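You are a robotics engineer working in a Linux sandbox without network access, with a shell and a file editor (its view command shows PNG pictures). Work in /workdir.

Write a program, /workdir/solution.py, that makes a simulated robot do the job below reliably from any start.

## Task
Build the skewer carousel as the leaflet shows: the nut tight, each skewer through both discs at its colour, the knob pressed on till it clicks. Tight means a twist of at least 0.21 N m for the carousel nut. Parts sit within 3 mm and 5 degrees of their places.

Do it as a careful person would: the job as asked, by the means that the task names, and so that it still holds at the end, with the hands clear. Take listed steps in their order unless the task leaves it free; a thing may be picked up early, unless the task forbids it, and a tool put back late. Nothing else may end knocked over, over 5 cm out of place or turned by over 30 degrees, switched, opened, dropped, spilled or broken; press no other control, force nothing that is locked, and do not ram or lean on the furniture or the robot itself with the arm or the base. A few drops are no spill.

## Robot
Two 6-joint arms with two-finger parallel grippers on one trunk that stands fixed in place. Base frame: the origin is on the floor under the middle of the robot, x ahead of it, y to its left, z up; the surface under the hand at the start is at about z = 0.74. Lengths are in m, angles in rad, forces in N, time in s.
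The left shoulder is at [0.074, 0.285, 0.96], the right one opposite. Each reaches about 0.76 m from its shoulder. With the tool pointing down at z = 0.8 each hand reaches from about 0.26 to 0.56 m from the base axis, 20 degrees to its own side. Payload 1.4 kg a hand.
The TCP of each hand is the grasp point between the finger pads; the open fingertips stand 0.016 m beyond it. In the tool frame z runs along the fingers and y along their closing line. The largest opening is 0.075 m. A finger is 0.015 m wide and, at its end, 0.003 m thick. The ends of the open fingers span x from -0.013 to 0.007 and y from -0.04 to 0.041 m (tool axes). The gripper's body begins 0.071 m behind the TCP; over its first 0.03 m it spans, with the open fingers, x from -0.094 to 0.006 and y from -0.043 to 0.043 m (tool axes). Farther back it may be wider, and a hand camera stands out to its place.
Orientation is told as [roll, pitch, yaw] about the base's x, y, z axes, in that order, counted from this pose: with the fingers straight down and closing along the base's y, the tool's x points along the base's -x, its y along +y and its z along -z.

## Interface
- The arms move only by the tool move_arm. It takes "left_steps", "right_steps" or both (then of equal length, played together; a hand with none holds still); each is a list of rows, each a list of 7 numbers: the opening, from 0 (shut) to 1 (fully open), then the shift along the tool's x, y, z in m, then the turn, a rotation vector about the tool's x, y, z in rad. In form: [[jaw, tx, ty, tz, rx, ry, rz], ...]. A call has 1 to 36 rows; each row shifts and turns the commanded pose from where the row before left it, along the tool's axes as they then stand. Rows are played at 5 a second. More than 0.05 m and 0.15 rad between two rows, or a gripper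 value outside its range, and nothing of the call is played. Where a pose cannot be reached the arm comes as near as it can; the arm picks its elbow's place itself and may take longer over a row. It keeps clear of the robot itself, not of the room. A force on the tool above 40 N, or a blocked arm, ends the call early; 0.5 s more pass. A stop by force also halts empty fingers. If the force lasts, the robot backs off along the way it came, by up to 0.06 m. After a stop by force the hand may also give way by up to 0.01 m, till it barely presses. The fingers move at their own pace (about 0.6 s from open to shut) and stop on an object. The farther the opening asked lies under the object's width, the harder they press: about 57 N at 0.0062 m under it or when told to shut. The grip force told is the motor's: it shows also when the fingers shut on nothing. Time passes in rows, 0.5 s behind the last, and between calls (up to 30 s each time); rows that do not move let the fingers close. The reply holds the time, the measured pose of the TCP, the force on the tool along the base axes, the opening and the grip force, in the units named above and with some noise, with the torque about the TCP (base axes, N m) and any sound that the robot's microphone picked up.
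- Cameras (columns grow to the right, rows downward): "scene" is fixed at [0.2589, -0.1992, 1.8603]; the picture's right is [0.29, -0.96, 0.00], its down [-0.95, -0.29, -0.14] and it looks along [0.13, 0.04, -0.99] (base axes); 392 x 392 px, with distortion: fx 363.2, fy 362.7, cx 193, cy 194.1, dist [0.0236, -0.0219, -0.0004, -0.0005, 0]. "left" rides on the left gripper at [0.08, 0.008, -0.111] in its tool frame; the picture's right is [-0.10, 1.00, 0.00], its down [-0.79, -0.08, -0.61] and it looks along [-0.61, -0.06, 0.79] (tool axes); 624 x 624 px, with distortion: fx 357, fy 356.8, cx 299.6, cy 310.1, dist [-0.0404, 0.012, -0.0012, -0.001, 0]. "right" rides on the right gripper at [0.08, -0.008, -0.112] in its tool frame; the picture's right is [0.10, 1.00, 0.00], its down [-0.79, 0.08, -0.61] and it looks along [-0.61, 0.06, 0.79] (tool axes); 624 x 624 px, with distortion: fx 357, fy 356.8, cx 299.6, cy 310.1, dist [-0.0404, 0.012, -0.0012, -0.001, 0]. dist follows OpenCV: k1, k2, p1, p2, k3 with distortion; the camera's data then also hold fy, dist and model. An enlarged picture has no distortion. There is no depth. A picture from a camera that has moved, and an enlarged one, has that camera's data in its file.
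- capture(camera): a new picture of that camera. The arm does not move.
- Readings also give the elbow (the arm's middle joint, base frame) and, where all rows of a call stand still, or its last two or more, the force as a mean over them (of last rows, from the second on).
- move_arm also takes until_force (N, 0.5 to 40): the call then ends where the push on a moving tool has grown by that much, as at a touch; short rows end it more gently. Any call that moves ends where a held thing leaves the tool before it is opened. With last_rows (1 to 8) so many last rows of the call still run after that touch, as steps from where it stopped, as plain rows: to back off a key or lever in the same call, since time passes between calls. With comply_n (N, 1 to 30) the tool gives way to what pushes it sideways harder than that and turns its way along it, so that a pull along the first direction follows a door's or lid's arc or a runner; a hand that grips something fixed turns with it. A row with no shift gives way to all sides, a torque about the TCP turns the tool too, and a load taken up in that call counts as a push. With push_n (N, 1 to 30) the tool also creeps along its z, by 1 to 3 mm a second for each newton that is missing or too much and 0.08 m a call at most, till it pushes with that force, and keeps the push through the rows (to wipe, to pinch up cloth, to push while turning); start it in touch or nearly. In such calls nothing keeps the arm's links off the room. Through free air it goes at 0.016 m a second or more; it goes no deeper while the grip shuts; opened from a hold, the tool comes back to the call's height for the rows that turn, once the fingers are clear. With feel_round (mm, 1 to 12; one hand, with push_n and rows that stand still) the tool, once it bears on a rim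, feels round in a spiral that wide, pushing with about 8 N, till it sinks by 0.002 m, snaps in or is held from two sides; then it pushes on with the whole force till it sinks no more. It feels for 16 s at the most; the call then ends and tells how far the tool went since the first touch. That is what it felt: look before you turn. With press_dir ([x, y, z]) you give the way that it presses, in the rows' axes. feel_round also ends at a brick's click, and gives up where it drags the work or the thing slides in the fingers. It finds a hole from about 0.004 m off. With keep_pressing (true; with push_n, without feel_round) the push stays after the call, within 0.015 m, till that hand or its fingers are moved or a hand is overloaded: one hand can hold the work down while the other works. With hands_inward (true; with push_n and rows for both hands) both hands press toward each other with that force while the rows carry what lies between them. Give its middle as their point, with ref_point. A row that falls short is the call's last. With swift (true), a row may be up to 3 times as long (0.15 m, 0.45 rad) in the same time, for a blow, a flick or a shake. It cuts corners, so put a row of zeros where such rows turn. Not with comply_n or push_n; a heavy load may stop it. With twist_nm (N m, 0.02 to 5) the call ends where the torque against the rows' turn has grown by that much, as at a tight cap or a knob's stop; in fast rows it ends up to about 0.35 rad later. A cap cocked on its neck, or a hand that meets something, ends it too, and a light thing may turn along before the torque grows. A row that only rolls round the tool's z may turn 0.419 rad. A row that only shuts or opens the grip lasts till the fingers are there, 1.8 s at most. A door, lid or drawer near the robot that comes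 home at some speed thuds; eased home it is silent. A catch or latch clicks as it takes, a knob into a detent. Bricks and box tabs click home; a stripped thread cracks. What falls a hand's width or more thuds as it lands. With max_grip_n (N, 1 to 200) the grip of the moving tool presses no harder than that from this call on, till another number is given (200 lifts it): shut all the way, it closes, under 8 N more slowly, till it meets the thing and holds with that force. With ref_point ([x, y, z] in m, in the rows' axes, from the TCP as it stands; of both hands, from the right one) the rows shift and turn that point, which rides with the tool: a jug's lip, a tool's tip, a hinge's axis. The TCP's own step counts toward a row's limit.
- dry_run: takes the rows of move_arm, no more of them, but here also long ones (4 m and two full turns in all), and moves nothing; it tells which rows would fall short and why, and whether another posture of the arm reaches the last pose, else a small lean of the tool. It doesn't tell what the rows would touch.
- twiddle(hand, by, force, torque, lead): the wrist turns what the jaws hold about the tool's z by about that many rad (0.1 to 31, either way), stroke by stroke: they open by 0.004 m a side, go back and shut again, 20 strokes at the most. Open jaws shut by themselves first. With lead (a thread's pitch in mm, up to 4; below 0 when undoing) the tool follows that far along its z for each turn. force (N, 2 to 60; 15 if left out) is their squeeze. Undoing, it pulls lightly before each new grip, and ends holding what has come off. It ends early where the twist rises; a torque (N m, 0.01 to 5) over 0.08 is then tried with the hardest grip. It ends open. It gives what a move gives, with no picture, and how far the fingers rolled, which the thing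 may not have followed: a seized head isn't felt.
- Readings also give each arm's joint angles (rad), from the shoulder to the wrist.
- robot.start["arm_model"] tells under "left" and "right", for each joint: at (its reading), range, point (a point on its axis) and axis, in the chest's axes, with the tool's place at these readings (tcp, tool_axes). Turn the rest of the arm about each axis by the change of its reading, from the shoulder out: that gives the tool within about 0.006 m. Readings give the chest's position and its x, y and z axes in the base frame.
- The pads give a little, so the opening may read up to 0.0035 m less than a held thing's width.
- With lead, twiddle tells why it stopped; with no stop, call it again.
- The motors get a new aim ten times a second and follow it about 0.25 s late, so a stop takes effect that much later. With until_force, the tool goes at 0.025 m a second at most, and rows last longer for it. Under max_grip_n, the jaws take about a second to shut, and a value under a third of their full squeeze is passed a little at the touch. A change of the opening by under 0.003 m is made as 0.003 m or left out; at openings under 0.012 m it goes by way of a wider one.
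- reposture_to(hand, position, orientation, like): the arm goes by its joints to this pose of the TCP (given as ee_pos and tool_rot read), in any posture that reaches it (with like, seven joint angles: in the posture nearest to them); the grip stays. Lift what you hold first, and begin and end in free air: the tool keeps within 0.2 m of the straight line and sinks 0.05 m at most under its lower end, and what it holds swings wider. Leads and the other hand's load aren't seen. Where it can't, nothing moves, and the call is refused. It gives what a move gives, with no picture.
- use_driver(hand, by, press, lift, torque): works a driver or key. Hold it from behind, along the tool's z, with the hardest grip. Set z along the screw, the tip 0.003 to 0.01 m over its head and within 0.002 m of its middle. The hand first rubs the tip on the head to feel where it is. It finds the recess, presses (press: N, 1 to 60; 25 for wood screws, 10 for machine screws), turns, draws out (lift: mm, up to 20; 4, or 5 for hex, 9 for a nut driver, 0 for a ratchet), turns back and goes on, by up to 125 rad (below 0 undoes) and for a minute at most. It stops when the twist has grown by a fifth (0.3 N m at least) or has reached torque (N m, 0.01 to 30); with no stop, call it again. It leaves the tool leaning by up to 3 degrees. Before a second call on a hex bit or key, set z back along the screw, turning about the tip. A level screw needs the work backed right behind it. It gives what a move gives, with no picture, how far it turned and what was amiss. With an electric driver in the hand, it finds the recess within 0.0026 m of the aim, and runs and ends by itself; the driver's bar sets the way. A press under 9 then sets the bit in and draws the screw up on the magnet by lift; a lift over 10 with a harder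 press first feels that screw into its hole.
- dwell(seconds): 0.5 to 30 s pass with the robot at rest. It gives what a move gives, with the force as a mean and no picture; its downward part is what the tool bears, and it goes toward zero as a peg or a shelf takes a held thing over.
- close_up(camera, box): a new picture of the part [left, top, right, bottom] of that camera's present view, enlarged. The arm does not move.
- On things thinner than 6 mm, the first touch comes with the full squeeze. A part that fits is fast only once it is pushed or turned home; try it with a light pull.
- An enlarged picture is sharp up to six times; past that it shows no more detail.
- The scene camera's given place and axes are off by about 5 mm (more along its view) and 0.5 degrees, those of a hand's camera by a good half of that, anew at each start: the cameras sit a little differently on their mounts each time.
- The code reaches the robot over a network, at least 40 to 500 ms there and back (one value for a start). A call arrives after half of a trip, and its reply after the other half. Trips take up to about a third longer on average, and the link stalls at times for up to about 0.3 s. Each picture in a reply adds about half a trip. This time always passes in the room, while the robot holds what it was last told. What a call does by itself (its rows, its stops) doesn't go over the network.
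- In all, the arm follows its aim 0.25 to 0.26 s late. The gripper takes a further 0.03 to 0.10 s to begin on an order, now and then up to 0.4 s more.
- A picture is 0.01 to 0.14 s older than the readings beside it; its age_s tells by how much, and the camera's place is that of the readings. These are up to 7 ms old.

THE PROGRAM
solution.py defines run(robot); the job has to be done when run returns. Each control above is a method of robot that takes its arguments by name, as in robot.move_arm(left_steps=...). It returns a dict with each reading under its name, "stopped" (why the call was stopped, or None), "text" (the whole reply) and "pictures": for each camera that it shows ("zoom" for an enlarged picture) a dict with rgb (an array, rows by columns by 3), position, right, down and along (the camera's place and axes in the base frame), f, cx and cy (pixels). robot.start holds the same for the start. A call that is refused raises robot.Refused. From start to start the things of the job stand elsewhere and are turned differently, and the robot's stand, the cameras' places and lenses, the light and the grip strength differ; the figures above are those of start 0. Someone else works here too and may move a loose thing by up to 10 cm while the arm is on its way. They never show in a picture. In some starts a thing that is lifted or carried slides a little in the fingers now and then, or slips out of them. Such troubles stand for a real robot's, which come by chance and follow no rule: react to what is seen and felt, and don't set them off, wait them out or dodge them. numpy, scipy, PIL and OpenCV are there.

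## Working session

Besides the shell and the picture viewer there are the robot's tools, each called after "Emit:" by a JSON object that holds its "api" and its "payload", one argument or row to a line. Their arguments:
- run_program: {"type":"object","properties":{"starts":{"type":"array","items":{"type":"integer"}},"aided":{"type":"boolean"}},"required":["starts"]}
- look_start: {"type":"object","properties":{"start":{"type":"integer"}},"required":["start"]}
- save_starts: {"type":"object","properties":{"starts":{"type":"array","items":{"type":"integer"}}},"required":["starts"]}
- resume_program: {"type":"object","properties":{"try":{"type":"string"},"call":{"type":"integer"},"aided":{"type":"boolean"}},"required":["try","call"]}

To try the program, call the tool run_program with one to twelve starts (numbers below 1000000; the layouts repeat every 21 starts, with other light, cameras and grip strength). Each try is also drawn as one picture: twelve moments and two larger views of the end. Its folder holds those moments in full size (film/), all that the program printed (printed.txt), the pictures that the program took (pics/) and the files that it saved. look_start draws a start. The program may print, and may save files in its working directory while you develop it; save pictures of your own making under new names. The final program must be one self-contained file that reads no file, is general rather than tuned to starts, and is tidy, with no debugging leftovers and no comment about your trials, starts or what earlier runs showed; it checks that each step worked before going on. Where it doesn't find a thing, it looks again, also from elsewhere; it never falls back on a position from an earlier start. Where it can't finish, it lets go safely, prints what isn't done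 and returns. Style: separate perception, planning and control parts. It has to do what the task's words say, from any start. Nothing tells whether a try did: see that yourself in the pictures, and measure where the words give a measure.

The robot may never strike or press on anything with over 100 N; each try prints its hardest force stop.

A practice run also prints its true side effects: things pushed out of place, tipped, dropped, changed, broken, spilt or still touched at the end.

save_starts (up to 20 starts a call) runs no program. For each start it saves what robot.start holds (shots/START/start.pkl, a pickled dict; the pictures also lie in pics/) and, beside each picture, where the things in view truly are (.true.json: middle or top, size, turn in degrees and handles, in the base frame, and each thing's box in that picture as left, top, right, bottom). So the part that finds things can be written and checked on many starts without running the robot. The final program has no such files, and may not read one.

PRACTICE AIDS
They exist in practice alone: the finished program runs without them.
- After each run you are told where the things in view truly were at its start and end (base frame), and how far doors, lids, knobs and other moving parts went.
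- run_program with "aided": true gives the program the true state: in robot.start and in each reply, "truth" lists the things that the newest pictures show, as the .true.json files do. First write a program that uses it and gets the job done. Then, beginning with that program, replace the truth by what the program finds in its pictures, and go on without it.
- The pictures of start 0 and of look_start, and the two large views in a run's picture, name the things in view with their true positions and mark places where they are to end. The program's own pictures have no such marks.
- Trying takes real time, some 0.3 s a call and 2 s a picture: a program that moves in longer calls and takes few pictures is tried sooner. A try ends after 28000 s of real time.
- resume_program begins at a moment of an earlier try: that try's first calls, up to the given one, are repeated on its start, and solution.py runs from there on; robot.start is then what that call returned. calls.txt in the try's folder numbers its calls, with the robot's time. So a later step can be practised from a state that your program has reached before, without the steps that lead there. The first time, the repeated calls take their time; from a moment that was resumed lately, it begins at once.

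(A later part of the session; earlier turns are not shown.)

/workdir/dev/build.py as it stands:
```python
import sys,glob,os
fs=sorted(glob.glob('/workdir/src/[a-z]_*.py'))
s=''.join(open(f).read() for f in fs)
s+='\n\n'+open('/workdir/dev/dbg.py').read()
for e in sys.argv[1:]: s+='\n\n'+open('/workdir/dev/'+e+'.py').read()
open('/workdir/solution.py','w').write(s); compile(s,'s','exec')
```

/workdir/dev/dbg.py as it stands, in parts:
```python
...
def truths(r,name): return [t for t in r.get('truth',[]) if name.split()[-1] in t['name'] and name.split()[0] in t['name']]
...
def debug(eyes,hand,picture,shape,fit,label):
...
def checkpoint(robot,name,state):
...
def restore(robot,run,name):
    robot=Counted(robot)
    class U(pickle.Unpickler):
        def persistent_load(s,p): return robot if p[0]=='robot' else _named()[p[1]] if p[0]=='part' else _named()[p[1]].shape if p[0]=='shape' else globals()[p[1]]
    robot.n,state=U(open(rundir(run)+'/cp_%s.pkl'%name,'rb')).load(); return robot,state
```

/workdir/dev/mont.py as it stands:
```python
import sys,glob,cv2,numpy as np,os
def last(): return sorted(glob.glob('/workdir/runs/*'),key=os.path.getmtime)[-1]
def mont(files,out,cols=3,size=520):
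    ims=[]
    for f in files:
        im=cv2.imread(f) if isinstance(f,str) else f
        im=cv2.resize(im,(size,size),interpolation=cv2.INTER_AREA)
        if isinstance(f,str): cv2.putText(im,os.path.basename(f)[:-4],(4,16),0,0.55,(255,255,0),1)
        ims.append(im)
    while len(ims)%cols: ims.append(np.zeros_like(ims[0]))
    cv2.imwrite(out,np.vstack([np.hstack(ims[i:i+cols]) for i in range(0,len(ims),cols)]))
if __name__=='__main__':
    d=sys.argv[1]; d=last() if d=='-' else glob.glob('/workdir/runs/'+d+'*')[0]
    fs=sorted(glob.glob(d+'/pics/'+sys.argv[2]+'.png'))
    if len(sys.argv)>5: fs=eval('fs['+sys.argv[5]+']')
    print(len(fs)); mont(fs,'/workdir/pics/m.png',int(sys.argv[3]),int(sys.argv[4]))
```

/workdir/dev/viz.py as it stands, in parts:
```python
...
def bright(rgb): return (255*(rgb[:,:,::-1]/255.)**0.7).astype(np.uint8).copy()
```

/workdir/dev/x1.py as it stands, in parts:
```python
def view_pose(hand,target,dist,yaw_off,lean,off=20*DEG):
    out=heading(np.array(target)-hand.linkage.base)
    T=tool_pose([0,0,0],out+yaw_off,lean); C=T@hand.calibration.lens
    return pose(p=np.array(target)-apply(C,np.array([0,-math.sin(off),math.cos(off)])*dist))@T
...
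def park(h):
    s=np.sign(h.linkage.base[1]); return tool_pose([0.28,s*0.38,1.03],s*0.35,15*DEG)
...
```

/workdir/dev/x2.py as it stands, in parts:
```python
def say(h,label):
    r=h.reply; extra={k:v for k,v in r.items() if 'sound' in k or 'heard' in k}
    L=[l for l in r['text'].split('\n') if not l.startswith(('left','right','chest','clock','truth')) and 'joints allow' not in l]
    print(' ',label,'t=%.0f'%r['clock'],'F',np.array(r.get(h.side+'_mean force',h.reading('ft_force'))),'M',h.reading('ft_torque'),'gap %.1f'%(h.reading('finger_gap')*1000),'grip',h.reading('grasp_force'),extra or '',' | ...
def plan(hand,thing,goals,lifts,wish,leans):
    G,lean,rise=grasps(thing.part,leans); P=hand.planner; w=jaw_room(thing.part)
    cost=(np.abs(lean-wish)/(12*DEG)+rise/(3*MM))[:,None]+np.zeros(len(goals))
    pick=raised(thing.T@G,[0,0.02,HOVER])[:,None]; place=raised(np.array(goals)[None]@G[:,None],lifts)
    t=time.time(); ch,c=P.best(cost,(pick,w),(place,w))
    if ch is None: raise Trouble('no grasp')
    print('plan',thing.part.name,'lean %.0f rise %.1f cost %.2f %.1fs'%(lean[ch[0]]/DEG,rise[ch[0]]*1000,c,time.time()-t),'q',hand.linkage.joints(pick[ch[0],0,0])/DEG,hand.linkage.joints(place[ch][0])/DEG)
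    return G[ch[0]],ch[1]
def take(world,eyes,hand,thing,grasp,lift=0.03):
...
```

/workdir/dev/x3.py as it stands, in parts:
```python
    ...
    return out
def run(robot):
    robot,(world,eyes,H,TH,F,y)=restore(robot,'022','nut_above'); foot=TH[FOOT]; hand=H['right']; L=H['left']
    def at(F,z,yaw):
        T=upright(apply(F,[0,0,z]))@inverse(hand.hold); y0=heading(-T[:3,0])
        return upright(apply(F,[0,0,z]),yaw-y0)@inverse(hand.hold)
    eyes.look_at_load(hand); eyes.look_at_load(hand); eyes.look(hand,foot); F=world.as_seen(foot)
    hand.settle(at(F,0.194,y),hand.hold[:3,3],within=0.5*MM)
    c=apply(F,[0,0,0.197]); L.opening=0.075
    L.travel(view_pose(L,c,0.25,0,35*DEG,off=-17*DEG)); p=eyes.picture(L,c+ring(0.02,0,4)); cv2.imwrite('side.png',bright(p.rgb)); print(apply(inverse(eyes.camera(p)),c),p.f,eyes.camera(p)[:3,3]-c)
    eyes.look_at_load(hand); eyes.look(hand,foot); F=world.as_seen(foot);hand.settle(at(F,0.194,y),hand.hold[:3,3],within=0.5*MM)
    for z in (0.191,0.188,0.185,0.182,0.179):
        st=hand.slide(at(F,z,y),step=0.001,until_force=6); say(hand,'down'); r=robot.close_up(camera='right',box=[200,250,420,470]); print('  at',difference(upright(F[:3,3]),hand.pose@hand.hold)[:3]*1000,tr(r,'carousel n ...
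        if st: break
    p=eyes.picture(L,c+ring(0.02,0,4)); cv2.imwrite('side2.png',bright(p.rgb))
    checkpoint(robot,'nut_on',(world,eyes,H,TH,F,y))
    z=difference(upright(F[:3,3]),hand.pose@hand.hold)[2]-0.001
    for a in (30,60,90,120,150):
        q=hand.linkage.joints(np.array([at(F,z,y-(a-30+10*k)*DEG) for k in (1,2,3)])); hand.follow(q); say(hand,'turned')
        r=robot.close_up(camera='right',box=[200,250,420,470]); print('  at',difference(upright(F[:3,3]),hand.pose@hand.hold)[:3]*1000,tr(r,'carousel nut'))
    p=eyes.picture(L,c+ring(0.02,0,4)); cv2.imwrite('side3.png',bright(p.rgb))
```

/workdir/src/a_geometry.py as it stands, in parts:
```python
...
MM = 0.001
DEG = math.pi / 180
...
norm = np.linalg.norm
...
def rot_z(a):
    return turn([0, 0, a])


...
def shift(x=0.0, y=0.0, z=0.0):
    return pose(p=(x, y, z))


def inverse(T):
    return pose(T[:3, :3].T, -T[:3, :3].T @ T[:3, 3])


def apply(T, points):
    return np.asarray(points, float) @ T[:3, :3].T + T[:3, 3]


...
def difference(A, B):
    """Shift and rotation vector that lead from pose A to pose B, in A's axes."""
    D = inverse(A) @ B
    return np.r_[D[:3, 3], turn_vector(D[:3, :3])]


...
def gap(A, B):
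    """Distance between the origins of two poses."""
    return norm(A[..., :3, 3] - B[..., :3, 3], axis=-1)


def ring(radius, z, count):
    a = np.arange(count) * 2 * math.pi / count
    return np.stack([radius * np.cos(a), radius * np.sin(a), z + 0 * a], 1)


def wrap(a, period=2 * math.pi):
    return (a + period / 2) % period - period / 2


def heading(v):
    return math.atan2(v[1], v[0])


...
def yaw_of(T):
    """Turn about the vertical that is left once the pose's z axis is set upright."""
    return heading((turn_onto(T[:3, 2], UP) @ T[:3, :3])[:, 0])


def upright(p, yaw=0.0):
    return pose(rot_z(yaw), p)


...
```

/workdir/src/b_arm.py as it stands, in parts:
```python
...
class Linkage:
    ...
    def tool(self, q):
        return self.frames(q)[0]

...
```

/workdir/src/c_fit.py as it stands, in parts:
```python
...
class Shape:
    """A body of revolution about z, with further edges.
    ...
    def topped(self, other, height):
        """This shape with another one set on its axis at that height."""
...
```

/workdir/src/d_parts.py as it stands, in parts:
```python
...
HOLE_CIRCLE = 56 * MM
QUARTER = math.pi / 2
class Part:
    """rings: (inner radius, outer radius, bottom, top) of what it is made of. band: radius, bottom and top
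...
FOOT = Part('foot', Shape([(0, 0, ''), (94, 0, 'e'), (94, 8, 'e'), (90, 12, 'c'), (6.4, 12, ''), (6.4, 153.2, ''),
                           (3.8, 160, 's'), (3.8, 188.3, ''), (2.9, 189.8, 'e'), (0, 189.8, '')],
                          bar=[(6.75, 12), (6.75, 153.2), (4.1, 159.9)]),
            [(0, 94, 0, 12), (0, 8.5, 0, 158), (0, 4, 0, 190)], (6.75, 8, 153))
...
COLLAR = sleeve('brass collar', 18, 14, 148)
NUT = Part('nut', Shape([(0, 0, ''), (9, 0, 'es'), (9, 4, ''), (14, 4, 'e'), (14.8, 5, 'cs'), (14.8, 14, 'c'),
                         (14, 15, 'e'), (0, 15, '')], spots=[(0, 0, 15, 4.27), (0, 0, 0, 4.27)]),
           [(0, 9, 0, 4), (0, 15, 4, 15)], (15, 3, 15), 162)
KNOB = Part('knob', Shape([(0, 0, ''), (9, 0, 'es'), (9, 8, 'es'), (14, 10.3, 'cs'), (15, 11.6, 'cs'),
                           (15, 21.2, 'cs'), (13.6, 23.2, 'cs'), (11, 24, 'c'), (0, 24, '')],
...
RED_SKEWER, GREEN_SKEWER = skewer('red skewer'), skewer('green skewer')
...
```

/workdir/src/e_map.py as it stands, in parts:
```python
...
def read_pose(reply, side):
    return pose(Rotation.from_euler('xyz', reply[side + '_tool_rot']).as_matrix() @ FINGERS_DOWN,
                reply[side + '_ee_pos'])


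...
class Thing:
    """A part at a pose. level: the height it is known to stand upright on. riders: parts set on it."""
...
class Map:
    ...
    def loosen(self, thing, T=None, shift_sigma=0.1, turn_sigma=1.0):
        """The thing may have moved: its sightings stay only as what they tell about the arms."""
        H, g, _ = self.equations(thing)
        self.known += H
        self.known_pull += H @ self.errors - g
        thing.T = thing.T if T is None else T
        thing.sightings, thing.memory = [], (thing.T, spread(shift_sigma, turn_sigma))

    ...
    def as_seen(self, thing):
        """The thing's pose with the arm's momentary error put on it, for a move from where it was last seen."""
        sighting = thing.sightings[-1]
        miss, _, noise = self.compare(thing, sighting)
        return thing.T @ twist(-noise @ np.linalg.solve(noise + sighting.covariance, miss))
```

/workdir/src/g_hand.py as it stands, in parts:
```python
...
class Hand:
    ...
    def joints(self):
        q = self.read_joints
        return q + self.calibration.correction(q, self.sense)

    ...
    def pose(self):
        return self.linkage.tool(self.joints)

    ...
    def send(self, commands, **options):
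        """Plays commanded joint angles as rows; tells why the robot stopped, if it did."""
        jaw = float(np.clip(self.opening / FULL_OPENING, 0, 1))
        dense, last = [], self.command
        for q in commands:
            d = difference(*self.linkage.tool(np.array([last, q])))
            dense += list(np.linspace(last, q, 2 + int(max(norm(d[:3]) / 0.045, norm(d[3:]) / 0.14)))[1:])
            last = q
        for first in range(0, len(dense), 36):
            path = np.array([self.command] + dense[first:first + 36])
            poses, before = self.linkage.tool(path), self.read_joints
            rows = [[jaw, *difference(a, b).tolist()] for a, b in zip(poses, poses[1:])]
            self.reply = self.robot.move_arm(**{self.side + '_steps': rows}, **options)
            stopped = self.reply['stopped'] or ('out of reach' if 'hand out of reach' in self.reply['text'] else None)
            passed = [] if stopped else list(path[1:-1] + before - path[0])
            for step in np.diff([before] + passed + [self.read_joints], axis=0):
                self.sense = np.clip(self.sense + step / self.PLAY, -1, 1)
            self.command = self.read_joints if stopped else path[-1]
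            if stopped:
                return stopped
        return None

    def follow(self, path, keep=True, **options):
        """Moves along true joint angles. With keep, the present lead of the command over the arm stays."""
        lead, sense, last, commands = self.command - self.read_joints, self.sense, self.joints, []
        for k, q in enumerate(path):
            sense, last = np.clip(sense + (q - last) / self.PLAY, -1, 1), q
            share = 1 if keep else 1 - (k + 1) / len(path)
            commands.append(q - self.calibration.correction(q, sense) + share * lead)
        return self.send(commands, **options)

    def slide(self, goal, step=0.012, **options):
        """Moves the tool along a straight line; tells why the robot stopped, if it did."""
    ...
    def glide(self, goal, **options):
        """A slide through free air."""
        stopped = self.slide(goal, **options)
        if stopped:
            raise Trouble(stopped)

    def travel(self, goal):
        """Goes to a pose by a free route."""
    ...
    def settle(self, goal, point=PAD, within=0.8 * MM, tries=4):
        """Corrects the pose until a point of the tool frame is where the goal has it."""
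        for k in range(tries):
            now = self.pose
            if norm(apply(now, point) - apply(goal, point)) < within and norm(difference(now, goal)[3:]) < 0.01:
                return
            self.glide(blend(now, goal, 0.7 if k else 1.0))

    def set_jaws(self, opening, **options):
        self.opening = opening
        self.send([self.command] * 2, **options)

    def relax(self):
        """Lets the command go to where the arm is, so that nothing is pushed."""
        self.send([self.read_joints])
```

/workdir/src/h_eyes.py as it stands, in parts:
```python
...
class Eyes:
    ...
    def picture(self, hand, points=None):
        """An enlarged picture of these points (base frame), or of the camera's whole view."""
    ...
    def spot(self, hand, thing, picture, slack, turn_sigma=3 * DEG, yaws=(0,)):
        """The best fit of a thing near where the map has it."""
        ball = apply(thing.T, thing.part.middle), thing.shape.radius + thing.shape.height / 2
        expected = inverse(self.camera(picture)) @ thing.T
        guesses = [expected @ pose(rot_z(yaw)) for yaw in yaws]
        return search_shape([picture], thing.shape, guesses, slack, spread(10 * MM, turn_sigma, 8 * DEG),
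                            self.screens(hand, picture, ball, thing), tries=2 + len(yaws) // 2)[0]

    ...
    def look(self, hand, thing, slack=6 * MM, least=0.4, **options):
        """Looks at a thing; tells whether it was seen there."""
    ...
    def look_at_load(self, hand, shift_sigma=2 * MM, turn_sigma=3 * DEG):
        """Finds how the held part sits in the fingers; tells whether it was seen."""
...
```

View /workdir/pics/m.png

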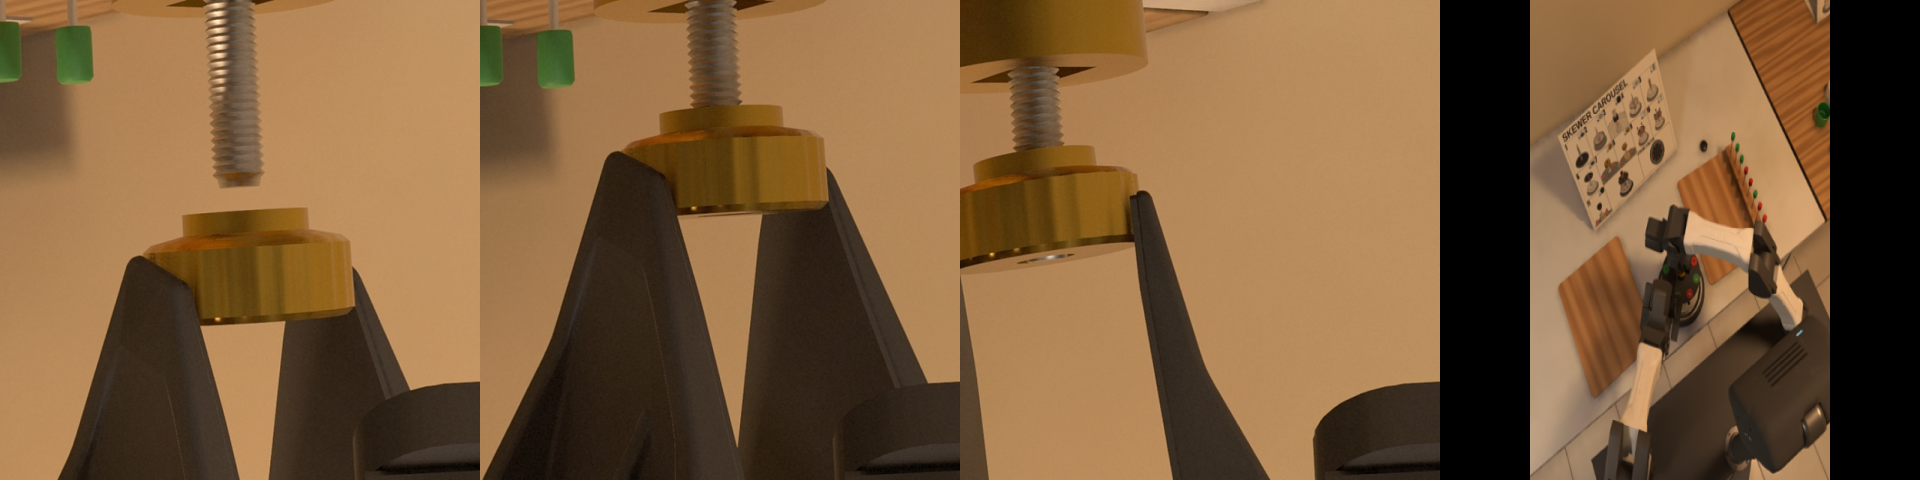

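```bash
cd /workdir; python3 - <<'E'
p='src/d_parts.py'; s=open(p).read()
a=s.index("NUT = Part("); b=s.index("KNOB = Part(")
s=s[:a]+"""NUT = Part('nut', Shape([(0, 0, ''), (9, 0, 'es'), (9, 3, ''), (14, 4.6, 'c'), (14.8, 5.3, 'cs'), (14.8, 14, 'c'),
                         (14, 15, 'e'), (0, 15, '')], spots=[(0, 0, 15, 4.27), (0, 0, 0, 4.27)]),
           [(0, 9, 0, 4), (0, 15, 4, 15)], (15, 2, 15), 162)
"""+s[b:]
open(p,'w').write(s)
p='dev/x3.py'; s=open(p).read()
s=s[:s.index('def run(')]+'''def run(robot):
    robot,(world,eyes,H,TH,F,y)=restore(robot,'023','nut_on'); foot=TH[FOOT]; hand=H['right']; L=H['left']
    L.travel(park(L))
    def at(F,z,yaw):
        T=upright(apply(F,[0,0,z]))@inverse(hand.hold); y0=heading(-T[:3,0])
        return upright(apply(F,[0,0,z]),yaw-y0)@inverse(hand.hold)
    def show():
        r=robot.close_up(camera='right',box=[200,250,420,470]); t=truths(r,'carousel nut')[0]; print('  at',difference(upright(F[:3,3]),hand.pose@hand.hold)[:3]*1000,t['foot_top_z'],t['yaw'],t['tilt'])
    for z in (0.172,0.166,0.160):
        st=hand.slide(at(F,z,y),step=0.001,until_force=6); say(hand,'down'); show()
        if st: break
    eyes.look_at_load(hand); show()
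    for n in range(4):
        z=difference(upright(F[:3,3]),hand.pose@hand.hold)[2]
        q=hand.linkage.joints(np.array([at(F,z,y-a*DEG) for a in np.arange(8,129,8)])); st=hand.follow(q,twist_nm=0.25); say(hand,'turned'); show()
        if st: break
        hand.relax(); hand.set_jaws(0.042); show()
        hand.follow(q[::-1]); hand.settle(at(F,z-0.0005,y),tries=2); hand.set_jaws(0); say(hand,'shut'); eyes.look_at_load(hand); show()
'''
open(p,'w').write(s)
E
python3 dev/build.py x1 x2 x3
```

```text
(no output)
```

Emit:
{"api": "resume_program", "payload": {
  "try": "023_start3",
  "call": 240,
  "aided": true
}}

```text
start 3: the program ran to its end; ended at 472 s after 50 calls; force stops 0; side effects: carousel nut is still touched; picture: runs/024_start3/film.png
truly, at the start (base frame, m): carousel foot middle [0.435, 0.004, 0.835], turned -85.0 degrees; drip pan middle [0.436, -0.227, 0.758], turned 117.0 degrees; short spacer middle [0.473, 0.334, 0.756], turned 177.0 degrees; silver skewer disc middle [0.543, 0.226, 0.758], turned -87.0 degrees; long spacer middle [0.597, 0.381, 0.778], turned 112.0 degrees; black skewer disc middle [0.352, 0.225, 0.758], turned -177.0 degrees; brass collar middle [0.372, 0.398, 0.755], turned -39.0 degrees; red skewer middle [0.344, -0.364, 0.809], turned -93.0 degrees; green skewer middle [0.416, -0.367, 0.809], turned -93.0 degrees; red skewer middle [0.38, -0.365, 0.809], turned -93.0 degrees; green skewer middle [0.524, -0.373, 0.809], turned -93.0 degrees; red skewer middle [0.452, -0.369, 0.809], turned -93.0 degrees; green skewer middle [0.56, -0.375, 0.809], turned -93.0 degrees; red skewer middle [0.488, -0.371, 0.809], turned -93.0 degrees; green skewer middle [0.596, -0.377, 0.809], turned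 -93.0 degrees; carousel nut middle [0.622, -0.215, 0.755], turned -1.0 degrees
truly, at the end (base frame, m): carousel foot middle [0.37, -0.013, 0.835], turned -85.0 degrees; drip pan middle [0.371, -0.013, 0.762], turned -175.0 degrees; silver skewer disc middle [0.371, -0.013, 0.798], turned -85.0 degrees; black skewer disc middle [0.37, -0.013, 0.878], turned -175.0 degrees; brass collar middle [0.37, -0.013, 0.895], turned -84.0 degrees; green skewer middle [0.416, -0.367, 0.809], turned -93.0 degrees; red skewer middle [0.38, -0.365, 0.809], turned -93.0 degrees; green skewer middle [0.524, -0.373, 0.809], turned -93.0 degrees; red skewer middle [0.452, -0.369, 0.809], turned -93.0 degrees; green skewer middle [0.56, -0.375, 0.809], turned -93.0 degrees; red skewer middle [0.488, -0.371, 0.809], turned -93.0 degrees; green skewer middle [0.596, -0.377, 0.809], turned -93.0 degrees; carousel nut middle [0.37, -0.013, 0.915], turned -66.0 degrees; lifting knob middle [0.683, -0.297, 0.752], turned 0.0 degrees; skewer board middle [0.475, -0.265, 0.761], turned -93.0 degrees; wheel board middle [0.458, 0.271, 0.744], turned -87.0 degrees
  down t=396 F [-0.7  0.9  0.3] M [-0.05, 0.02, 0.03] gap 28.3 grip 54.1  
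  at [ -0.3  -0.4 173.8] [0.914, 0.929] 81.0 0
  down t=399 F [-0.4  0.  -0.2] M [-0.06, 0.1, 0.03] gap 28.3 grip 53.9  stopped in row 7 (right hand): the force on the tool changed by as much as was asked; the commanded pose now lies on the row's line, as far along as the tool got
  at [ -0.8  -0.8 169.5] [0.909, 0.924] 81.0 0
  [1 t=399 r] load nut score 0.49 tilt 0.6 err [ 1.8 -6.6  0.6] yaw -2.4 true tilt 0 sd [0.2 0.1 0.1 0.1 0.1 3. ]
  at [ -0.7  -2.1 170.2] [0.909, 0.924] 81.0 0
  turned t=406 F [1.6 0.7 2. ] M [-0.06, 0.25, 0.03] gap 28.3 grip 54.1  
  at [ -0.5   0.5 170.6] [0.909, 0.924] -47.0 0
  at [ -0.8   0.3 170.7] [0.909, 0.924] -46.0 0
  shut t=418 F [-0.7 -0.6  0.6] M [0.01, -0.06, -0.01] gap 28.6 grip 53.7  
  [2 t=418 r] load nut score 0.52 tilt 0.3 err [ 2.2 -6.3  0.8] yaw 34.7 true tilt 0 sd [0.2 0.1 0.1 0.1 0.1 3. ]
  at [ -0.4  -1.6 169.4] [0.909, 0.924] -46.0 0
  turned t=424 F [-1.8 -3.3  0.8] M [0.11, 0.1, 0.04] gap 28.4 grip 53.7  
  at [ -0.5   0.6 169.3] [0.908, 0.923] -172.0 0
  at [ -0.3   0.7 169.6] [0.908, 0.923] -172.0 0
  shut t=435 F [-2.9 -1.   0.2] M [-0.05, -0.36, -0.05] gap 28.8 grip 54.2  
  [3 t=435 r] load nut score 0.50 tilt 0.3 err [ 2.1 -6.2  0.2] yaw -19.3 true tilt 0 sd [0.2 0.1 0.1 0.1 0.1 3. ]
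  at [ -0.2  -1.6 168.7] [0.908, 0.923] -172.0 0
  turned t=441 F [-2.7 -4.1  0.1] M [0.09, -0.01, 0.02] gap 28.7 grip 54.2  
  at [ -0.1   0.4 168.7] [0.908, 0.923] 62.0 0
  at [  0.2   0.2 168.7] [0.908, 0.923] 62.0 0
  shut t=453 F [-3.9 -2.1 -0.3] M [0.17, -0.31, -0.06] gap 28.8 grip 53.8  
  [4 t=453 r] load nut score 0.51 tilt 0.3 err [ 2.1 -5.4  0.7] yaw 16.4 true tilt 0 sd [0.2 0.1 0.1 0.1 0.1 3. ]
  at [ -0.4  -0.9 168.5] [0.908, 0.923] 62.0 0
  turned t=459 F [-4.2 -3.7 -0.3] M [0.24, -0.17, 0.08] gap 28.8 grip 53.5  
  at [ -0.6   0.7 168.5] [0.908, 0.923] -66.0 0
  at [ -0.6   0.7 168.6] [0.908, 0.923] -66.0 0
  shut t=471 F [-0.9 -0.5  0.5] M [-0.02, -0.28, -0.05] gap 28.6 grip 54.0  
  [5 t=471 r] load nut score 0.48 tilt 0.5 err [ 2.1 -6.5  1. ] yaw -36.0 true tilt 0 sd [0.1 0.1 0.1 0.1 0.1 3. ]
  at [ -0.5  -2.1 168.6] [0.908, 0.923] -66.0 0
```

```bash
cd /workdir; python3 - <<'E'
import cv2,sys; sys.path.insert(0,'dev')
from mont import mont
mont([cv2.imread(n) for n in ('runs/023_start3/dbg/004.jpg','runs/024_start3/dbg/001.jpg','runs/024_start3/dbg/003.jpg')],'pics/m.png',3,600)
E
```

```text
(no output)
```

View /workdir/pics/m.png

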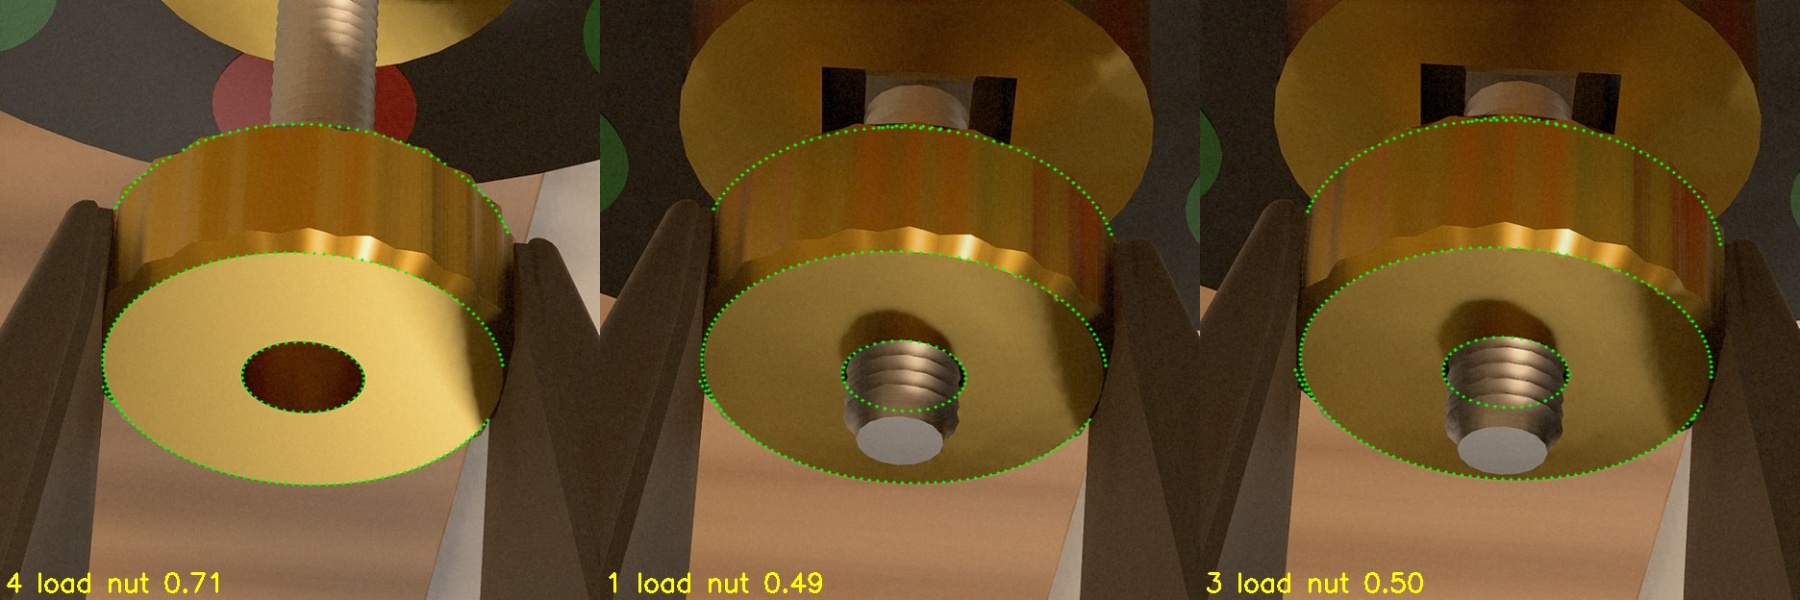

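```bash
cd /workdir; python3 - <<'E'
p='src/g_hand.py'; s=open(p).read()
s=s.replace('''            self.command = self.read_joints if stopped else path[-1]
''','''            self.command = self.nearest(path) if stopped else path[-1]
''')
s=s.replace('''    def follow(self''','''    def nearest(self, path):
        """The place on a commanded path that the arm has got to."""
        q = np.concatenate([np.linspace(a, b, 20) for a, b in zip(path, path[1:])])
        poses, now = self.linkage.tool(q), read_pose(self.reply, self.side)
        return q[np.argmin(np.hypot(gap(poses, now), 0.05 * norm(poses[:, :3, :3] - now[:3, :3], axis=(1, 2))))]

    def follow(self''')
open(p,'w').write(s)
p='dev/x3.py'; s=open(p).read()
s=s[:s.index('def run(')]+'''def run(robot):
    robot,(world,eyes,H,TH,F,y)=restore(robot,'023','nut_on'); foot=TH[FOOT]; hand=H['right']; L=H['left']
    L.travel(park(L))
    def at(F,z,yaw):
        T=upright(apply(F,[0,0,z]))@inverse(hand.hold); y0=heading(-T[:3,0])
        return upright(apply(F,[0,0,z]),yaw-y0)@inverse(hand.hold)
    def show():
        r=robot.close_up(camera='right',box=[200,250,420,470]); t=truths(r,'carousel nut')[0]; print('  at',difference(upright(F[:3,3]),hand.pose@hand.hold)[:3]*1000,t['foot_top_z'],t['yaw'],t['tilt'],'hand',round(heading(-hand.pose[:3,0])/DEG,1),[(x['yaw']) for x in truths(r,'carousel foot')+truths(r,'black disc')])
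    st=hand.slide(at(F,0.16,y),step=0.002,until_force=6); z=0.169; hand.relax(); y0=y-50*DEG
    lo,hi=y,y0-80*DEG
    for n in range(20):
        A=np.linspace(lo,hi,int((lo-hi)/0.135)+2)[1:]
        q=hand.linkage.joints(np.array([at(F,z+1.25*MM*(a-lo)/6.283,a) for a in A])); st=hand.follow(q,twist_nm=0.15); say(hand,'turned'); show()
        if st: break
        z-=1.25*MM*(lo-hi)/6.283; lo=y0+80*DEG
        hand.relax(); hand.set_jaws(0.042)
        hand.follow(hand.linkage.joints(np.array([at(F,z,a) for a in np.linspace(hi,lo,22)[1:]]))); hand.settle(at(F,z,lo),tries=1,within=1.2*MM); hand.set_jaws(0)
    checkpoint(robot,'nut_down',(world,eyes,H,TH,F,y))
    for k in range(14):
        st=hand.follow(hand.linkage.joints(np.array([upright(F[:3,3],-2.5*DEG)@inverse(upright(F[:3,3]))@hand.pose]))); say(hand,'more'); show()
'''
open(p,'w').write(s)
E
python3 dev/build.py x1 x2 x3
```

```text
(no output)
```

Emit:
{"api": "resume_program", "payload": {
  "try": "023_start3",
  "call": 240,
  "aided": true
}}

```text
start 3: the program ran to its end; ended at 623 s after 117 calls; force stops 0; side effects: carousel nut is still touched; picture: runs/025_start3/film.png
truly, at the start (base frame, m): carousel foot middle [0.435, 0.004, 0.835], turned -85.0 degrees; drip pan middle [0.436, -0.227, 0.758], turned 117.0 degrees; short spacer middle [0.473, 0.334, 0.756], turned 177.0 degrees; silver skewer disc middle [0.543, 0.226, 0.758], turned -87.0 degrees; long spacer middle [0.597, 0.381, 0.778], turned 112.0 degrees; black skewer disc middle [0.352, 0.225, 0.758], turned -177.0 degrees; brass collar middle [0.372, 0.398, 0.755], turned -39.0 degrees; red skewer middle [0.344, -0.364, 0.809], turned -93.0 degrees; green skewer middle [0.416, -0.367, 0.809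], turned -93.0 degrees; red skewer middle [0.38, -0.365, 0.809], turned -93.0 degrees; green skewer middle [0.524, -0.373, 0.809], turned -93.0 degrees; red skewer middle [0.452, -0.369, 0.809], turned -93.0 degrees; green skewer middle [0.56, -0.375, 0.809], turned -93.0 degrees; red skewer middle [0.488, -0.371, 0.809], turned -93.0 degrees; green skewer middle [0.596, -0.377, 0.809], turned -93.0 degrees; carousel nut middle [0.622, -0.215, 0.755], turned -1.0 degrees
truly, at the end (base frame, m): carousel foot middle [0.37, -0.013, 0.835], turned -85.0 degrees; drip pan middle [0.371, -0.013, 0.762], turned -175.0 degrees; silver skewer disc middle [0.37, -0.013, 0.798], turned -86.0 degrees; long spacer middle [0.37, -0.013, 0.838], turned 94.0 degrees; black skewer disc middle [0.37, -0.013, 0.878], turned -176.0 degrees; brass collar middle [0.37, -0.013, 0.895], turned -85.0 degrees; red skewer middle [0.344, -0.364, 0.809], turned -93.0 degrees; green skewer middle [0.416, -0.367, 0.809], turned -93.0 degrees; red skewer middle [0.38, -0.365, 0.809], turned -93.0 degrees; green skewer middle [0.524, -0.373, 0.809], turned -93.0 degrees; red skewer middle [0.452, -0.369, 0.809], turned -93.0 degrees; green skewer middle [0.56, -0.375, 0.809], turned -93.0 degrees; red skewer middle [0.488, -0.371, 0.809], turned -93.0 degrees; green skewer middle [0.596, -0.377, 0.809], turned -93.0 degrees; carousel nut middle [0.37, -0.013, 0.909], turned 46.0 degrees; lifting knob middle [0.683, -0.297, 0.752], turned 0.0 degrees
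F [-4.4 -5.2  0.1] M [0.28, -0.33, 0.05] gap 28.8 grip 54.1  
  at [  1.   -0.4 162.3] [0.902, 0.917] -159.0 0 hand -37.1 [-85.0, -175.0]
  turned t=604 F [0.9 1.8 1.5] M [0.26, -0.1, 0.0] gap 28.4 grip 53.9  stopped in row 17 (right hand): the torque grew by the amount asked; the commanded pose is now the measured one
  at [  1.   -0.2 161.3] [0.902, 0.917] 76.0 0 hand -3.2 [-85.0, -175.0]
CHECKPOINT nut_down call 329
  more t=606 F [-3.5 -3.1 -0.6] M [0.07, -0.18, 0.26] gap 28.4 grip 53.6  
  at [  1.1  -0.3 161.1] [0.902, 0.917] 75.0 0 hand -4.0 [-85.0, -175.0]
  more t=607 F [-1.9 -3.  -0.1] M [-0.21, 0.18, 0.21] gap 28.4 grip 53.9  
  at [  1.1  -0.2 161.4] [0.902, 0.917] 73.0 0 hand -6.0 [-85.0, -175.0]
  more t=608 F [-1.2 -3.3  0.9] M [-0.19, 0.16, 0.23] gap 28.4 grip 54.4  
  at [  1.   -0.2 161.4] [0.902, 0.917] 70.0 0 hand -8.6 [-85.0, -175.0]
  more t=609 F [-1.5 -3.7  0. ] M [-0.05, 0.21, 0.25] gap 28.4 grip 54.1  
  at [  1.1  -0.3 161.2] [0.902, 0.917] 68.0 0 hand -11.2 [-85.0, -175.0]
  more t=611 F [-2.3 -4.4 -0.7] M [0.21, 0.12, 0.36] gap 28.4 grip 53.2  
  at [  1.1  -0.3 161.2] [0.902, 0.917] 66.0 0 hand -13.3 [-85.0, -175.0]
  more t=612 F [-2.7 -3.9  0. ] M [0.19, -0.14, 0.28] gap 28.4 grip 54.6  
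  at [  1.1  -0.3 161.3] [0.902, 0.917] 63.0 0 hand -15.8 [-85.0, -176.0]
  more t=613 F [-0.2 -2.2  0.5] M [-0.27, 0.21, 0.32] gap 28.4 grip 53.7  
  at [  1.1  -0.6 161.3] [0.902, 0.917] 61.0 0 hand -17.9 [-85.0, -176.0]
  more t=614 F [-2.8 -4.5 -0.9] M [0.27, -0.18, 0.35] gap 28.4 grip 54.0  
  at [  1.6  -1.  161.3] [0.902, 0.917] 59.0 0 hand -20.3 [-85.0, -176.0]
  more t=616 F [-3.8 -5.9  1. ] M [0.44, -0.23, 0.46] gap 28.4 grip 53.6  
  at [  1.2  -0.4 161.5] [0.902, 0.917] 56.0 0 hand -22.7 [-85.0, -176.0]
  more t=617 F [-3.8 -5.2 -0.9] M [0.45, -0.27, 0.41] gap 28.4 grip 54.0  
  at [  1.1  -0.6 161.4] [0.902, 0.917] 54.0 0 hand -25.1 [-85.0, -176.0]
  more t=618 F [-3.  -5.3 -0.6] M [0.29, -0.14, 0.44] gap 28.4 grip 53.7  
  at [  1.2  -0.6 161.2] [0.902, 0.917] 52.0 0 hand -27.6 [-85.0, -176.0]
  more t=620 F [3.3 2.2 4.7] M [-0.13, 0.31, 0.43] gap 28.4 grip 53.9  
  at [  1.3  -0.9 161.5] [0.902, 0.917] 50.0 0 hand -29.6 [-85.0, -176.0]
  more t=621 F [-1.9 -6.  -0.5] M [0.37, -0.26, 0.59] gap 28.6 grip 54.2  
  at [  1.3  -1.1 161.1] [0.902, 0.917] 48.0 0 hand -31.9 [-85.0, -176.0]
  more t=623 F [-1.8 -4.2  0.3] M [-0.03, 0.0, 0.6] gap 28.6 grip 54.3  
  at [  1.5  -1.4 161.2] [0.902, 0.917] 46.0 0 hand -33.7 [-85.0, -176.0]
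```

```bash
cd /workdir; grep -A1 turned runs/025_start3/printed.txt | grep -v '^--' | paste - - | cut -c1-175
```

```text
  turned t=404 F [2.9 0.9 1.6] M [-0.02, 0.23, 0.07] gap 28.3 grip 54.2  	  at [  0.2  -0.  170. ] [0.909, 0.924] -49.0 0 hand -37.4 [-85.0, -175.0]
  turned t=420 F [-3.  -4.8  0.1] M [-0.02, 0.02, 0.08] gap 28.4 grip 53.5  	  at [  1.1  -0.7 168.4] [0.908, 0.923] 154.0 0 hand -37.1 [-85.0, -175.0]
  turned t=436 F [-4.3 -4.6  0.3] M [0.03, 0.0, 0.06] gap 28.8 grip 54.0  	  at [  0.9  -0.8 167.5] [0.908, 0.923] -6.0 0 hand -37.1 [-85.0, -175.0]
  turned t=451 F [-4.2 -5.8  0.3] M [0.23, -0.23, 0.03] gap 28.6 grip 53.7  	  at [  1.2  -0.6 166.7] [0.907, 0.922] -167.0 0 hand -37.4 [-85.0, -175.0]
  turned t=466 F [-2.6 -3.9  1.2] M [-0.07, 0.04, 0.06] gap 28.4 grip 54.1  	  at [  0.7  -0.3 167.1] [0.907, 0.922] 35.0 0 hand -37.2 [-85.0, -175.0]
  turned t=480 F [-2.3 -5.6  0.1] M [0.05, 0.18, 0.03] gap 28.8 grip 53.8  	  at [  0.4   0.1 166.5] [0.906, 0.921] -124.0 0 hand -37.0 [-85.0, -175.0]
  turned t=494 F [-1.6 -2.1 -0.3] M [-0.05, 0.12, 0.02] gap 28.6 grip 54.3  	  at [  2.   -1.1 165.9] [0.905, 0.921] 76.0 0 hand -37.5 [-85.0, -175.0]
  turned t=509 F [-2.3 -3.8  0.7] M [-0.05, 0.02, 0.08] gap 28.1 grip 53.0  	  at [  1.5  -0.6 165.1] [0.905, 0.92] -84.0 0 hand -37.6 [-85.0, -175.0]
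  turned t=526 F [-2.9 -5.3  0.4] M [0.04, -0.08, 0.04] gap 28.8 grip 54.0  	  at [  1.1  -0.6 164.4] [0.904, 0.919] 116.0 0 hand -37.0 [-85.0, -175.0]
  turned t=541 F [-1.3 -2.7  1.4] M [-0.37, 0.23, 0.05] gap 28.7 grip 53.5  	  at [  1.4  -1.  164.4] [0.904, 0.919] -43.0 0 hand -36.9 [-85.0, -175.0]
  turned t=556 F [-2.1 -2.1 -0.1] M [-0.33, 0.08, 0.06] gap 28.3 grip 53.8  	  at [  0.9  -0.2 163.2] [0.903, 0.918] 159.0 0 hand -37.2 [-85.0, -175.0]
  turned t=572 F [-0.6 -1.8  1.5] M [0.07, -0.04, 0.08] gap 28.7 grip 53.8  	  at [  0.5  -0.2 163.2] [0.903, 0.918] 1.0 0 hand -37.2 [-85.0, -175.0]
  turned t=588 F [-4.4 -5.2  0.1] M [0.28, -0.33, 0.05] gap 28.8 grip 54.1  	  at [  1.   -0.4 162.3] [0.902, 0.917] -159.0 0 hand -37.1 [-85.0, -175.0]
  turned t=604 F [0.9 1.8 1.5] M [0.26, -0.1, 0.0] gap 28.4 grip 53.9  stopped in row 17 (right hand): the torque grew by the amount asked; the commanded pose is now the measu
```

```bash
cd /workdir; python3 - <<'E'
p='src/g_hand.py'; s=open(p).read()
s=s.replace('''        """The place on a commanded path that the arm has got to."""
''','''        """Where the command lies after a stop: as far along its path as the arm got, or at the arm itself."""
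        if 'now the measured one' in self.reply['text']:
            return self.read_joints
''')
open(p,'w').write(s)
p='dev/x3.py'; s=open(p).read()
s=s[:s.index('def run(')]+'''def run(robot):
    robot,(world,eyes,H,TH,F,y)=restore(robot,'025','nut_down'); foot=TH[FOOT]; hand=H['right']; L=H['left']
    for k in range(5):
        st=hand.follow(hand.linkage.joints(np.array([upright(F[:3,3],-3*DEG)@inverse(upright(F[:3,3]))@hand.pose])))
    say(hand,'tight'); hand.relax(); hand.set_jaws(0.044); hand.load=None; hand.glide(hand.pose@shift(z=-0.06))
    foot.riders.append((NUT,shift(z=NUT.seat))); foot.shape=foot.shape.topped(NUT.shape,NUT.seat); world.loosen(foot,None,2*MM,1*DEG); eyes.look(hand,foot)
    D={}
    for part,T in foot.riders:
        if 'disc' in part.name: D[part]=Thing(part,foot.T@T)
    for v in ((0.25,0,25),(0.22,30,40)):
        hand.travel(view_pose(hand,apply(foot.T,[0,0,0.1]),v[0],v[1]*DEG,v[2]*DEG)); eyes.look(hand,foot)
        for part,t in D.items():
            t.T=foot.T@shift(z=part.seat)@pose(rot_z(wrap(yaw_of(t.T)-yaw_of(foot.T)))); p=eyes.picture(hand,apply(t.T,part.points)); f=eyes.spot(hand,t,p,3*MM); debug(eyes,hand,p,part.shape,f,'look '+part.name)
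    checkpoint(robot,'tight',(world,eyes,H,TH))
    sk=[t for t in world.things if t.part is RED_SKEWER]
    for n,t in enumerate(sk[:2]):
        hole=foot.T@pose(rot_z(n*QUARTER))@shift(x=HOLE_CIRCLE); goals=[hole@pose(rot_z(a)) for a in np.arange(24)*15*DEG]
        grasp,k=plan(hand,t,goals,[0.145,0.10,0.033],30*DEG,np.arange(15,56,2.5)*DEG)
        take(world,eyes,hand,t,grasp,lift=0.05)
        at=lambda F,z:F@inverse(foot.T)@goals[k]@shift(z=z)@inverse(hand.hold)
        hand.travel(at(foot.T,0.145)); eyes.look_at_load(hand); eyes.look(hand,foot); F=world.as_seen(foot)
        hand.settle(at(F,0.137),hand.hold[:3,3]); eyes.look_at_load(hand)
        if n==0:
            c=(hand.pose@hand.hold)[:3,3]; L.travel(view_pose(L,c,0.27,0,35*DEG,off=-17*DEG)); p=eyes.picture(L,c+ring(0.02,0,4)); cv2.imwrite('side.png',bright(p.rgb)); L.travel(park(L))
        st=hand.slide(at(F,0.12),step=0.003,until_force=6); say(hand,'in'); print(difference(F@inverse(foot.T)@goals[k],hand.pose@hand.hold)*1000)
        st=hand.slide(at(F,0.036),step=0.005,until_force=6); say(hand,'down'); print(difference(F@inverse(foot.T)@goals[k],hand.pose@hand.hold)*1000)
        hand.relax(); hand.set_jaws(0.029); hand.load=None; hand.glide(hand.pose@shift(z=-0.05)); foot.riders.append((RED_SKEWER,inverse(foot.T)@hole@shift(z=RED_SKEWER.seat))); eyes.look(hand,foot)
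    checkpoint(robot,'two',(world,eyes,H,TH))
'''
open(p,'w').write(s)
E
python3 dev/build.py x1 x2 x3
```

```text
(no output)
```

Emit:
{"api": "resume_program", "payload": {
  "try": "025_start3",
  "call": 329,
  "aided": true
}}

```text
start 3: the program ran to its end; ended at 711 s after 70 calls; force stops 0; side effects: none; picture: runs/026_start3/film.png
truly, at the start (base frame, m): carousel foot middle [0.435, 0.004, 0.835], turned -85.0 degrees; drip pan middle [0.436, -0.227, 0.758], turned 117.0 degrees; short spacer middle [0.473, 0.334, 0.756], turned 177.0 degrees; silver skewer disc middle [0.543, 0.226, 0.758], turned -87.0 degrees; long spacer middle [0.597, 0.381, 0.778], turned 112.0 degrees; black skewer disc middle [0.352, 0.225, 0.758], turned -177.0 degrees; brass collar middle [0.372, 0.398, 0.755], turned -39.0 degrees; red skewer middle [0.344, -0.364, 0.809], turned -93.0 degrees; green skewer middle [0.416, -0.367, 0.809], turned -93.0 degrees; red skewer middle [0.38, -0.365, 0.809], turned -93.0 degrees; green skewer middle [0.524, -0.373, 0.809], turned -93.0 degrees; red skewer middle [0.452, -0.369, 0.809], turned -93.0 degrees; green skewer middle [0.56, -0.375, 0.809], turned -93.0 degrees; red skewer middle [0.488, -0.371, 0.809], turned -93.0 degrees; green skewer middle [0.596, -0.377, 0.809], turned -93.0 degrees; carousel nut middle [0.622, -0.215, 0.755], turned -1.0 degrees
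truly, at the end (base frame, m): carousel foot middle [0.37, -0.013, 0.835], turned -85.0 degrees; drip pan middle [0.371, -0.013, 0.762], turned -175.0 degrees; silver skewer disc middle [0.37, -0.013, 0.798], turned -86.0 degrees; long spacer middle [0.37, -0.013, 0.838], turned 94.0 degrees; black skewer disc middle [0.37, -0.013, 0.878], turned -175.0 degrees; brass collar middle [0.37, -0.013, 0.895], turned -85.0 degrees; red skewer middle [0.375, -0.07, 0.833], turned -53.0 degrees; green skewer middle [0.416, -0.367, 0.809], turned -93.0 degrees; red skewer middle [0.425, -0.009, 0.833], turned -54.0 degrees; green skewer middle [0.524, -0.373, 0.809], turned -93.0 degrees; red skewer middle [0.452, -0.369, 0.809], turned -93.0 degrees; green skewer middle [0.56, -0.375, 0.809], turned -93.0 degrees; red skewer middle [0.488, -0.371, 0.809], turned -93.0 degrees; green skewer middle [0.596, -0.377, 0.809], turned -93.0 degrees; carousel nut middle [0.37, -0.013, 0.909], turned 63.0 degrees; lifting knob middle [0.683, -0.297, 0.752], turned 0.0 degrees
 0.72 tilt 1.9 err [-3.9 -6.8 -0.6] yaw -1.0 true tilt 1 sd [0.1 0.8 0.4 0.5 0.1 3. ]
  hold change [ 0.1  0.6  0.8  3.2 -4.2  0.3]
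  [11 t=643 r] load red skewer score 0.73 tilt 0.5 err [ 2.3 -5.4 -0.1] yaw -1.5 true tilt 2 sd [0.1 0.8 0.4 0.5 0.1 3. ]
  [12 t=643 r] look foot score 0.72 tilt 0.2 err [ 2.7 -6.9 -0.9] yaw -0.3 true tilt 0 sd [0.2 0.2 0.1 0.1 0.1 8. ]
  [13 t=647 r] load red skewer score 0.72 tilt 0.1 err [ 2.  -5.2 -0.7] yaw -1.1 true tilt 1 sd [0.1 0.7 0.4 0.5 0.1 3. ]
  in t=661 F [1.7 1.4 0.8] M [-0.01, 0.03, -0.03] gap 13.4 grip 54.1  
[ -0.6  -0.3 120.5  -1.9   2.1  -0.9]
  down t=665 F [-1.4  0.2  1.5] M [0.01, 0.03, -0.05] gap 13.4 grip 54.1  
[-1.3 -1.4 37.5  1.4 10.2 -1.8]
  [14 t=669 r] look foot score 0.73 tilt 0.1 err [ 1.4 -4.8 -0.7] yaw 0.3 true tilt 0 sd [0.1 0.1 0.1 0.  0.  8. ]
plan red skewer lean 30 rise 0.0 cost 0.09 0.1s q [-12.    0.4 133.1  16.5   1.5   2.6] [38.9 25.2 70.2 55.  -4.9 -8.6]
  [15 t=674 r] look red skewer score 0.55 tilt 1.6 err [-3.7 -8.1 -0.2] yaw -1.3 true tilt 1 sd [0.1 1.  0.7 0.6 0.1 8. ]
  [16 t=676 r] look red skewer score 0.58 tilt 1.7 err [-4.4 -7.6 -0.6] yaw -1.1 true tilt 1 sd [0.1 0.9 0.5 0.5 0.1 8. ]
  down t=681 F [ 0.  -0.4  1.2] M [0.02, 0.05, -0.01] gap 29.4 grip 0.0  
  at [-1.3 -0.3  0.2  1.4 -2.3  1.3]
  shut t=684 F [-0.3  0.1 -0. ] M [-0.01, -0.01, -0.02] gap 13.4 grip 54.0  
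  lifted t=686 F [ 1.  -0.7 -1.3] M [-0.01, -0.04, -0.02] gap 13.4 grip 54.4  
  [17 t=686 r] load red skewer score 0.68 tilt 1.7 err [-3.6 -6.5  0.1] yaw -0.8 true tilt 1 sd [0.1 0.8 0.4 0.5 0.1 3. ]
  hold change [-0.4  0.8  0.7  6.2  0.3  1.6]
  [18 t=694 r] load red skewer score 0.81 tilt 0.3 err [ 3.1 -5.4 -1. ] yaw -0.9 true tilt 1 sd [0.1 0.9 0.4 0.5 0.1 3. ]
  [19 t=694 r] look foot score 0.70 tilt 0.4 err [ 1.3 -5.6 -1.3] yaw -0.2 true tilt 0 sd [0.5 0.7 0.6 0.2 0.1 8. ]
  [20 t=699 r] load red skewer score 0.79 tilt 0.1 err [ 3.  -4.9 -0.3] yaw -1.1 true tilt 1 sd [0.1 0.6 0.4 0.4 0.1 3. ]
  in t=701 F [-1.5 -1.6 -1.7] M [0.0, 0.01, -0.01] gap 13.4 grip 54.0  stopped in row 5 (right hand): the force on the tool changed by as much as was asked; the commanded pose now lies on the row's line, as far along as the tool got
[ -0.1   0.2 132.4   7.1   0.9  -1.6]
  down t=706 F [-0.5  0.5  0.9] M [-0.07, 0.04, -0.02] gap 13.4 grip 53.8  
[ 1.   0.2 36.2  4.8 -1.9 -5.1]
  [21 t=710 r] look foot score 0.69 tilt 0.2 err [ 1.4 -5.1 -0.5] yaw 0.0 true tilt 0 sd [0.2 0.3 0.1 0.1 0.1 8. ]
CHECKPOINT two call 399
```

```bash
cd /workdir; head -12 runs/026_start3/printed.txt | cut -c1-150; python3 - <<'E'
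import cv2,sys; sys.path.insert(0,'dev')
from mont import mont
d='runs/026_start3/'
mont([cv2.imread(d+'dbg/%03d.jpg'%n) for n in (3,4,9,13,19,20,21)]+[cv2.imread(d+'side.png')],'pics/m.png',4,450)
E
```

```text
  tight t=609 F [-1.  -2.5 -0.2] M [-0.2, 0.24, 0.29] gap 28.4 grip 53.9  
  [1 t=614 r] look foot score 0.77 tilt 0.1 err [ 2.3 -5.3  0.3] yaw 0.1 true tilt 0 sd [0.  0.1 0.1 0.  0.  8. ]
  [2 t=617 r] look foot score 0.78 tilt 0.1 err [ 1.8 -5.2 -0.7] yaw 0.1 true tilt 0 sd [0.1 0.1 0.1 0.  0.  8. ]
  [3 t=617 r] look silver disc score 0.72 tilt 0.3 err [ 1.7 -5.1 -0.3] yaw -0.3 true tilt 0 sd [0.1 0.1 0.4 0.3 0.3 0.1]
  [4 t=617 r] look black disc score 0.82 tilt 0.1 err [ 1.8 -5.3 -0.6] yaw -1.2 true tilt 0 sd [0.1 0.1 0.1 0.1 0.1 0.1]
  [5 t=621 r] look foot score 0.69 tilt 0.1 err [ 1.9 -5.  -1.1] yaw 0.0 true tilt 0 sd [0.1 0.1 0.1 0.  0.  8. ]
  [6 t=621 r] look silver disc score 0.66 tilt 0.1 err [ 1.7 -5.  -0.6] yaw -0.3 true tilt 0 sd [0.1 0.1 0.1 0.1 0.1 0.1]
  [7 t=621 r] look black disc score 0.91 tilt 0.0 err [ 1.9 -4.9 -0.7] yaw -0.8 true tilt 0 sd [0.3 1.2 2.1 0.9 0.6 8. ]
CHECKPOINT tight call 346
plan red skewer lean 30 rise 0.0 cost 0.09 0.1s q [-13.5  -7.5 140.5  17.1   2.2   3.9] [36.4  7.  93.6 49.5 -3.6 -6.4]
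  [8 t=626 r] look red skewer score 0.55 tilt 1.7 err [-3.8 -7.  -0.7] yaw -1.1 true tilt 1 sd [0.1 0.9 0.7 0.6 0.1 8. ]
  [9 t=628 r] look red skewer score 0.55 tilt 1.8 err [-4.  -6.8 -0.4] yaw -1.0 true tilt 1 sd [0.1 1.1 0.5 0.7 0.1 8. ]
```

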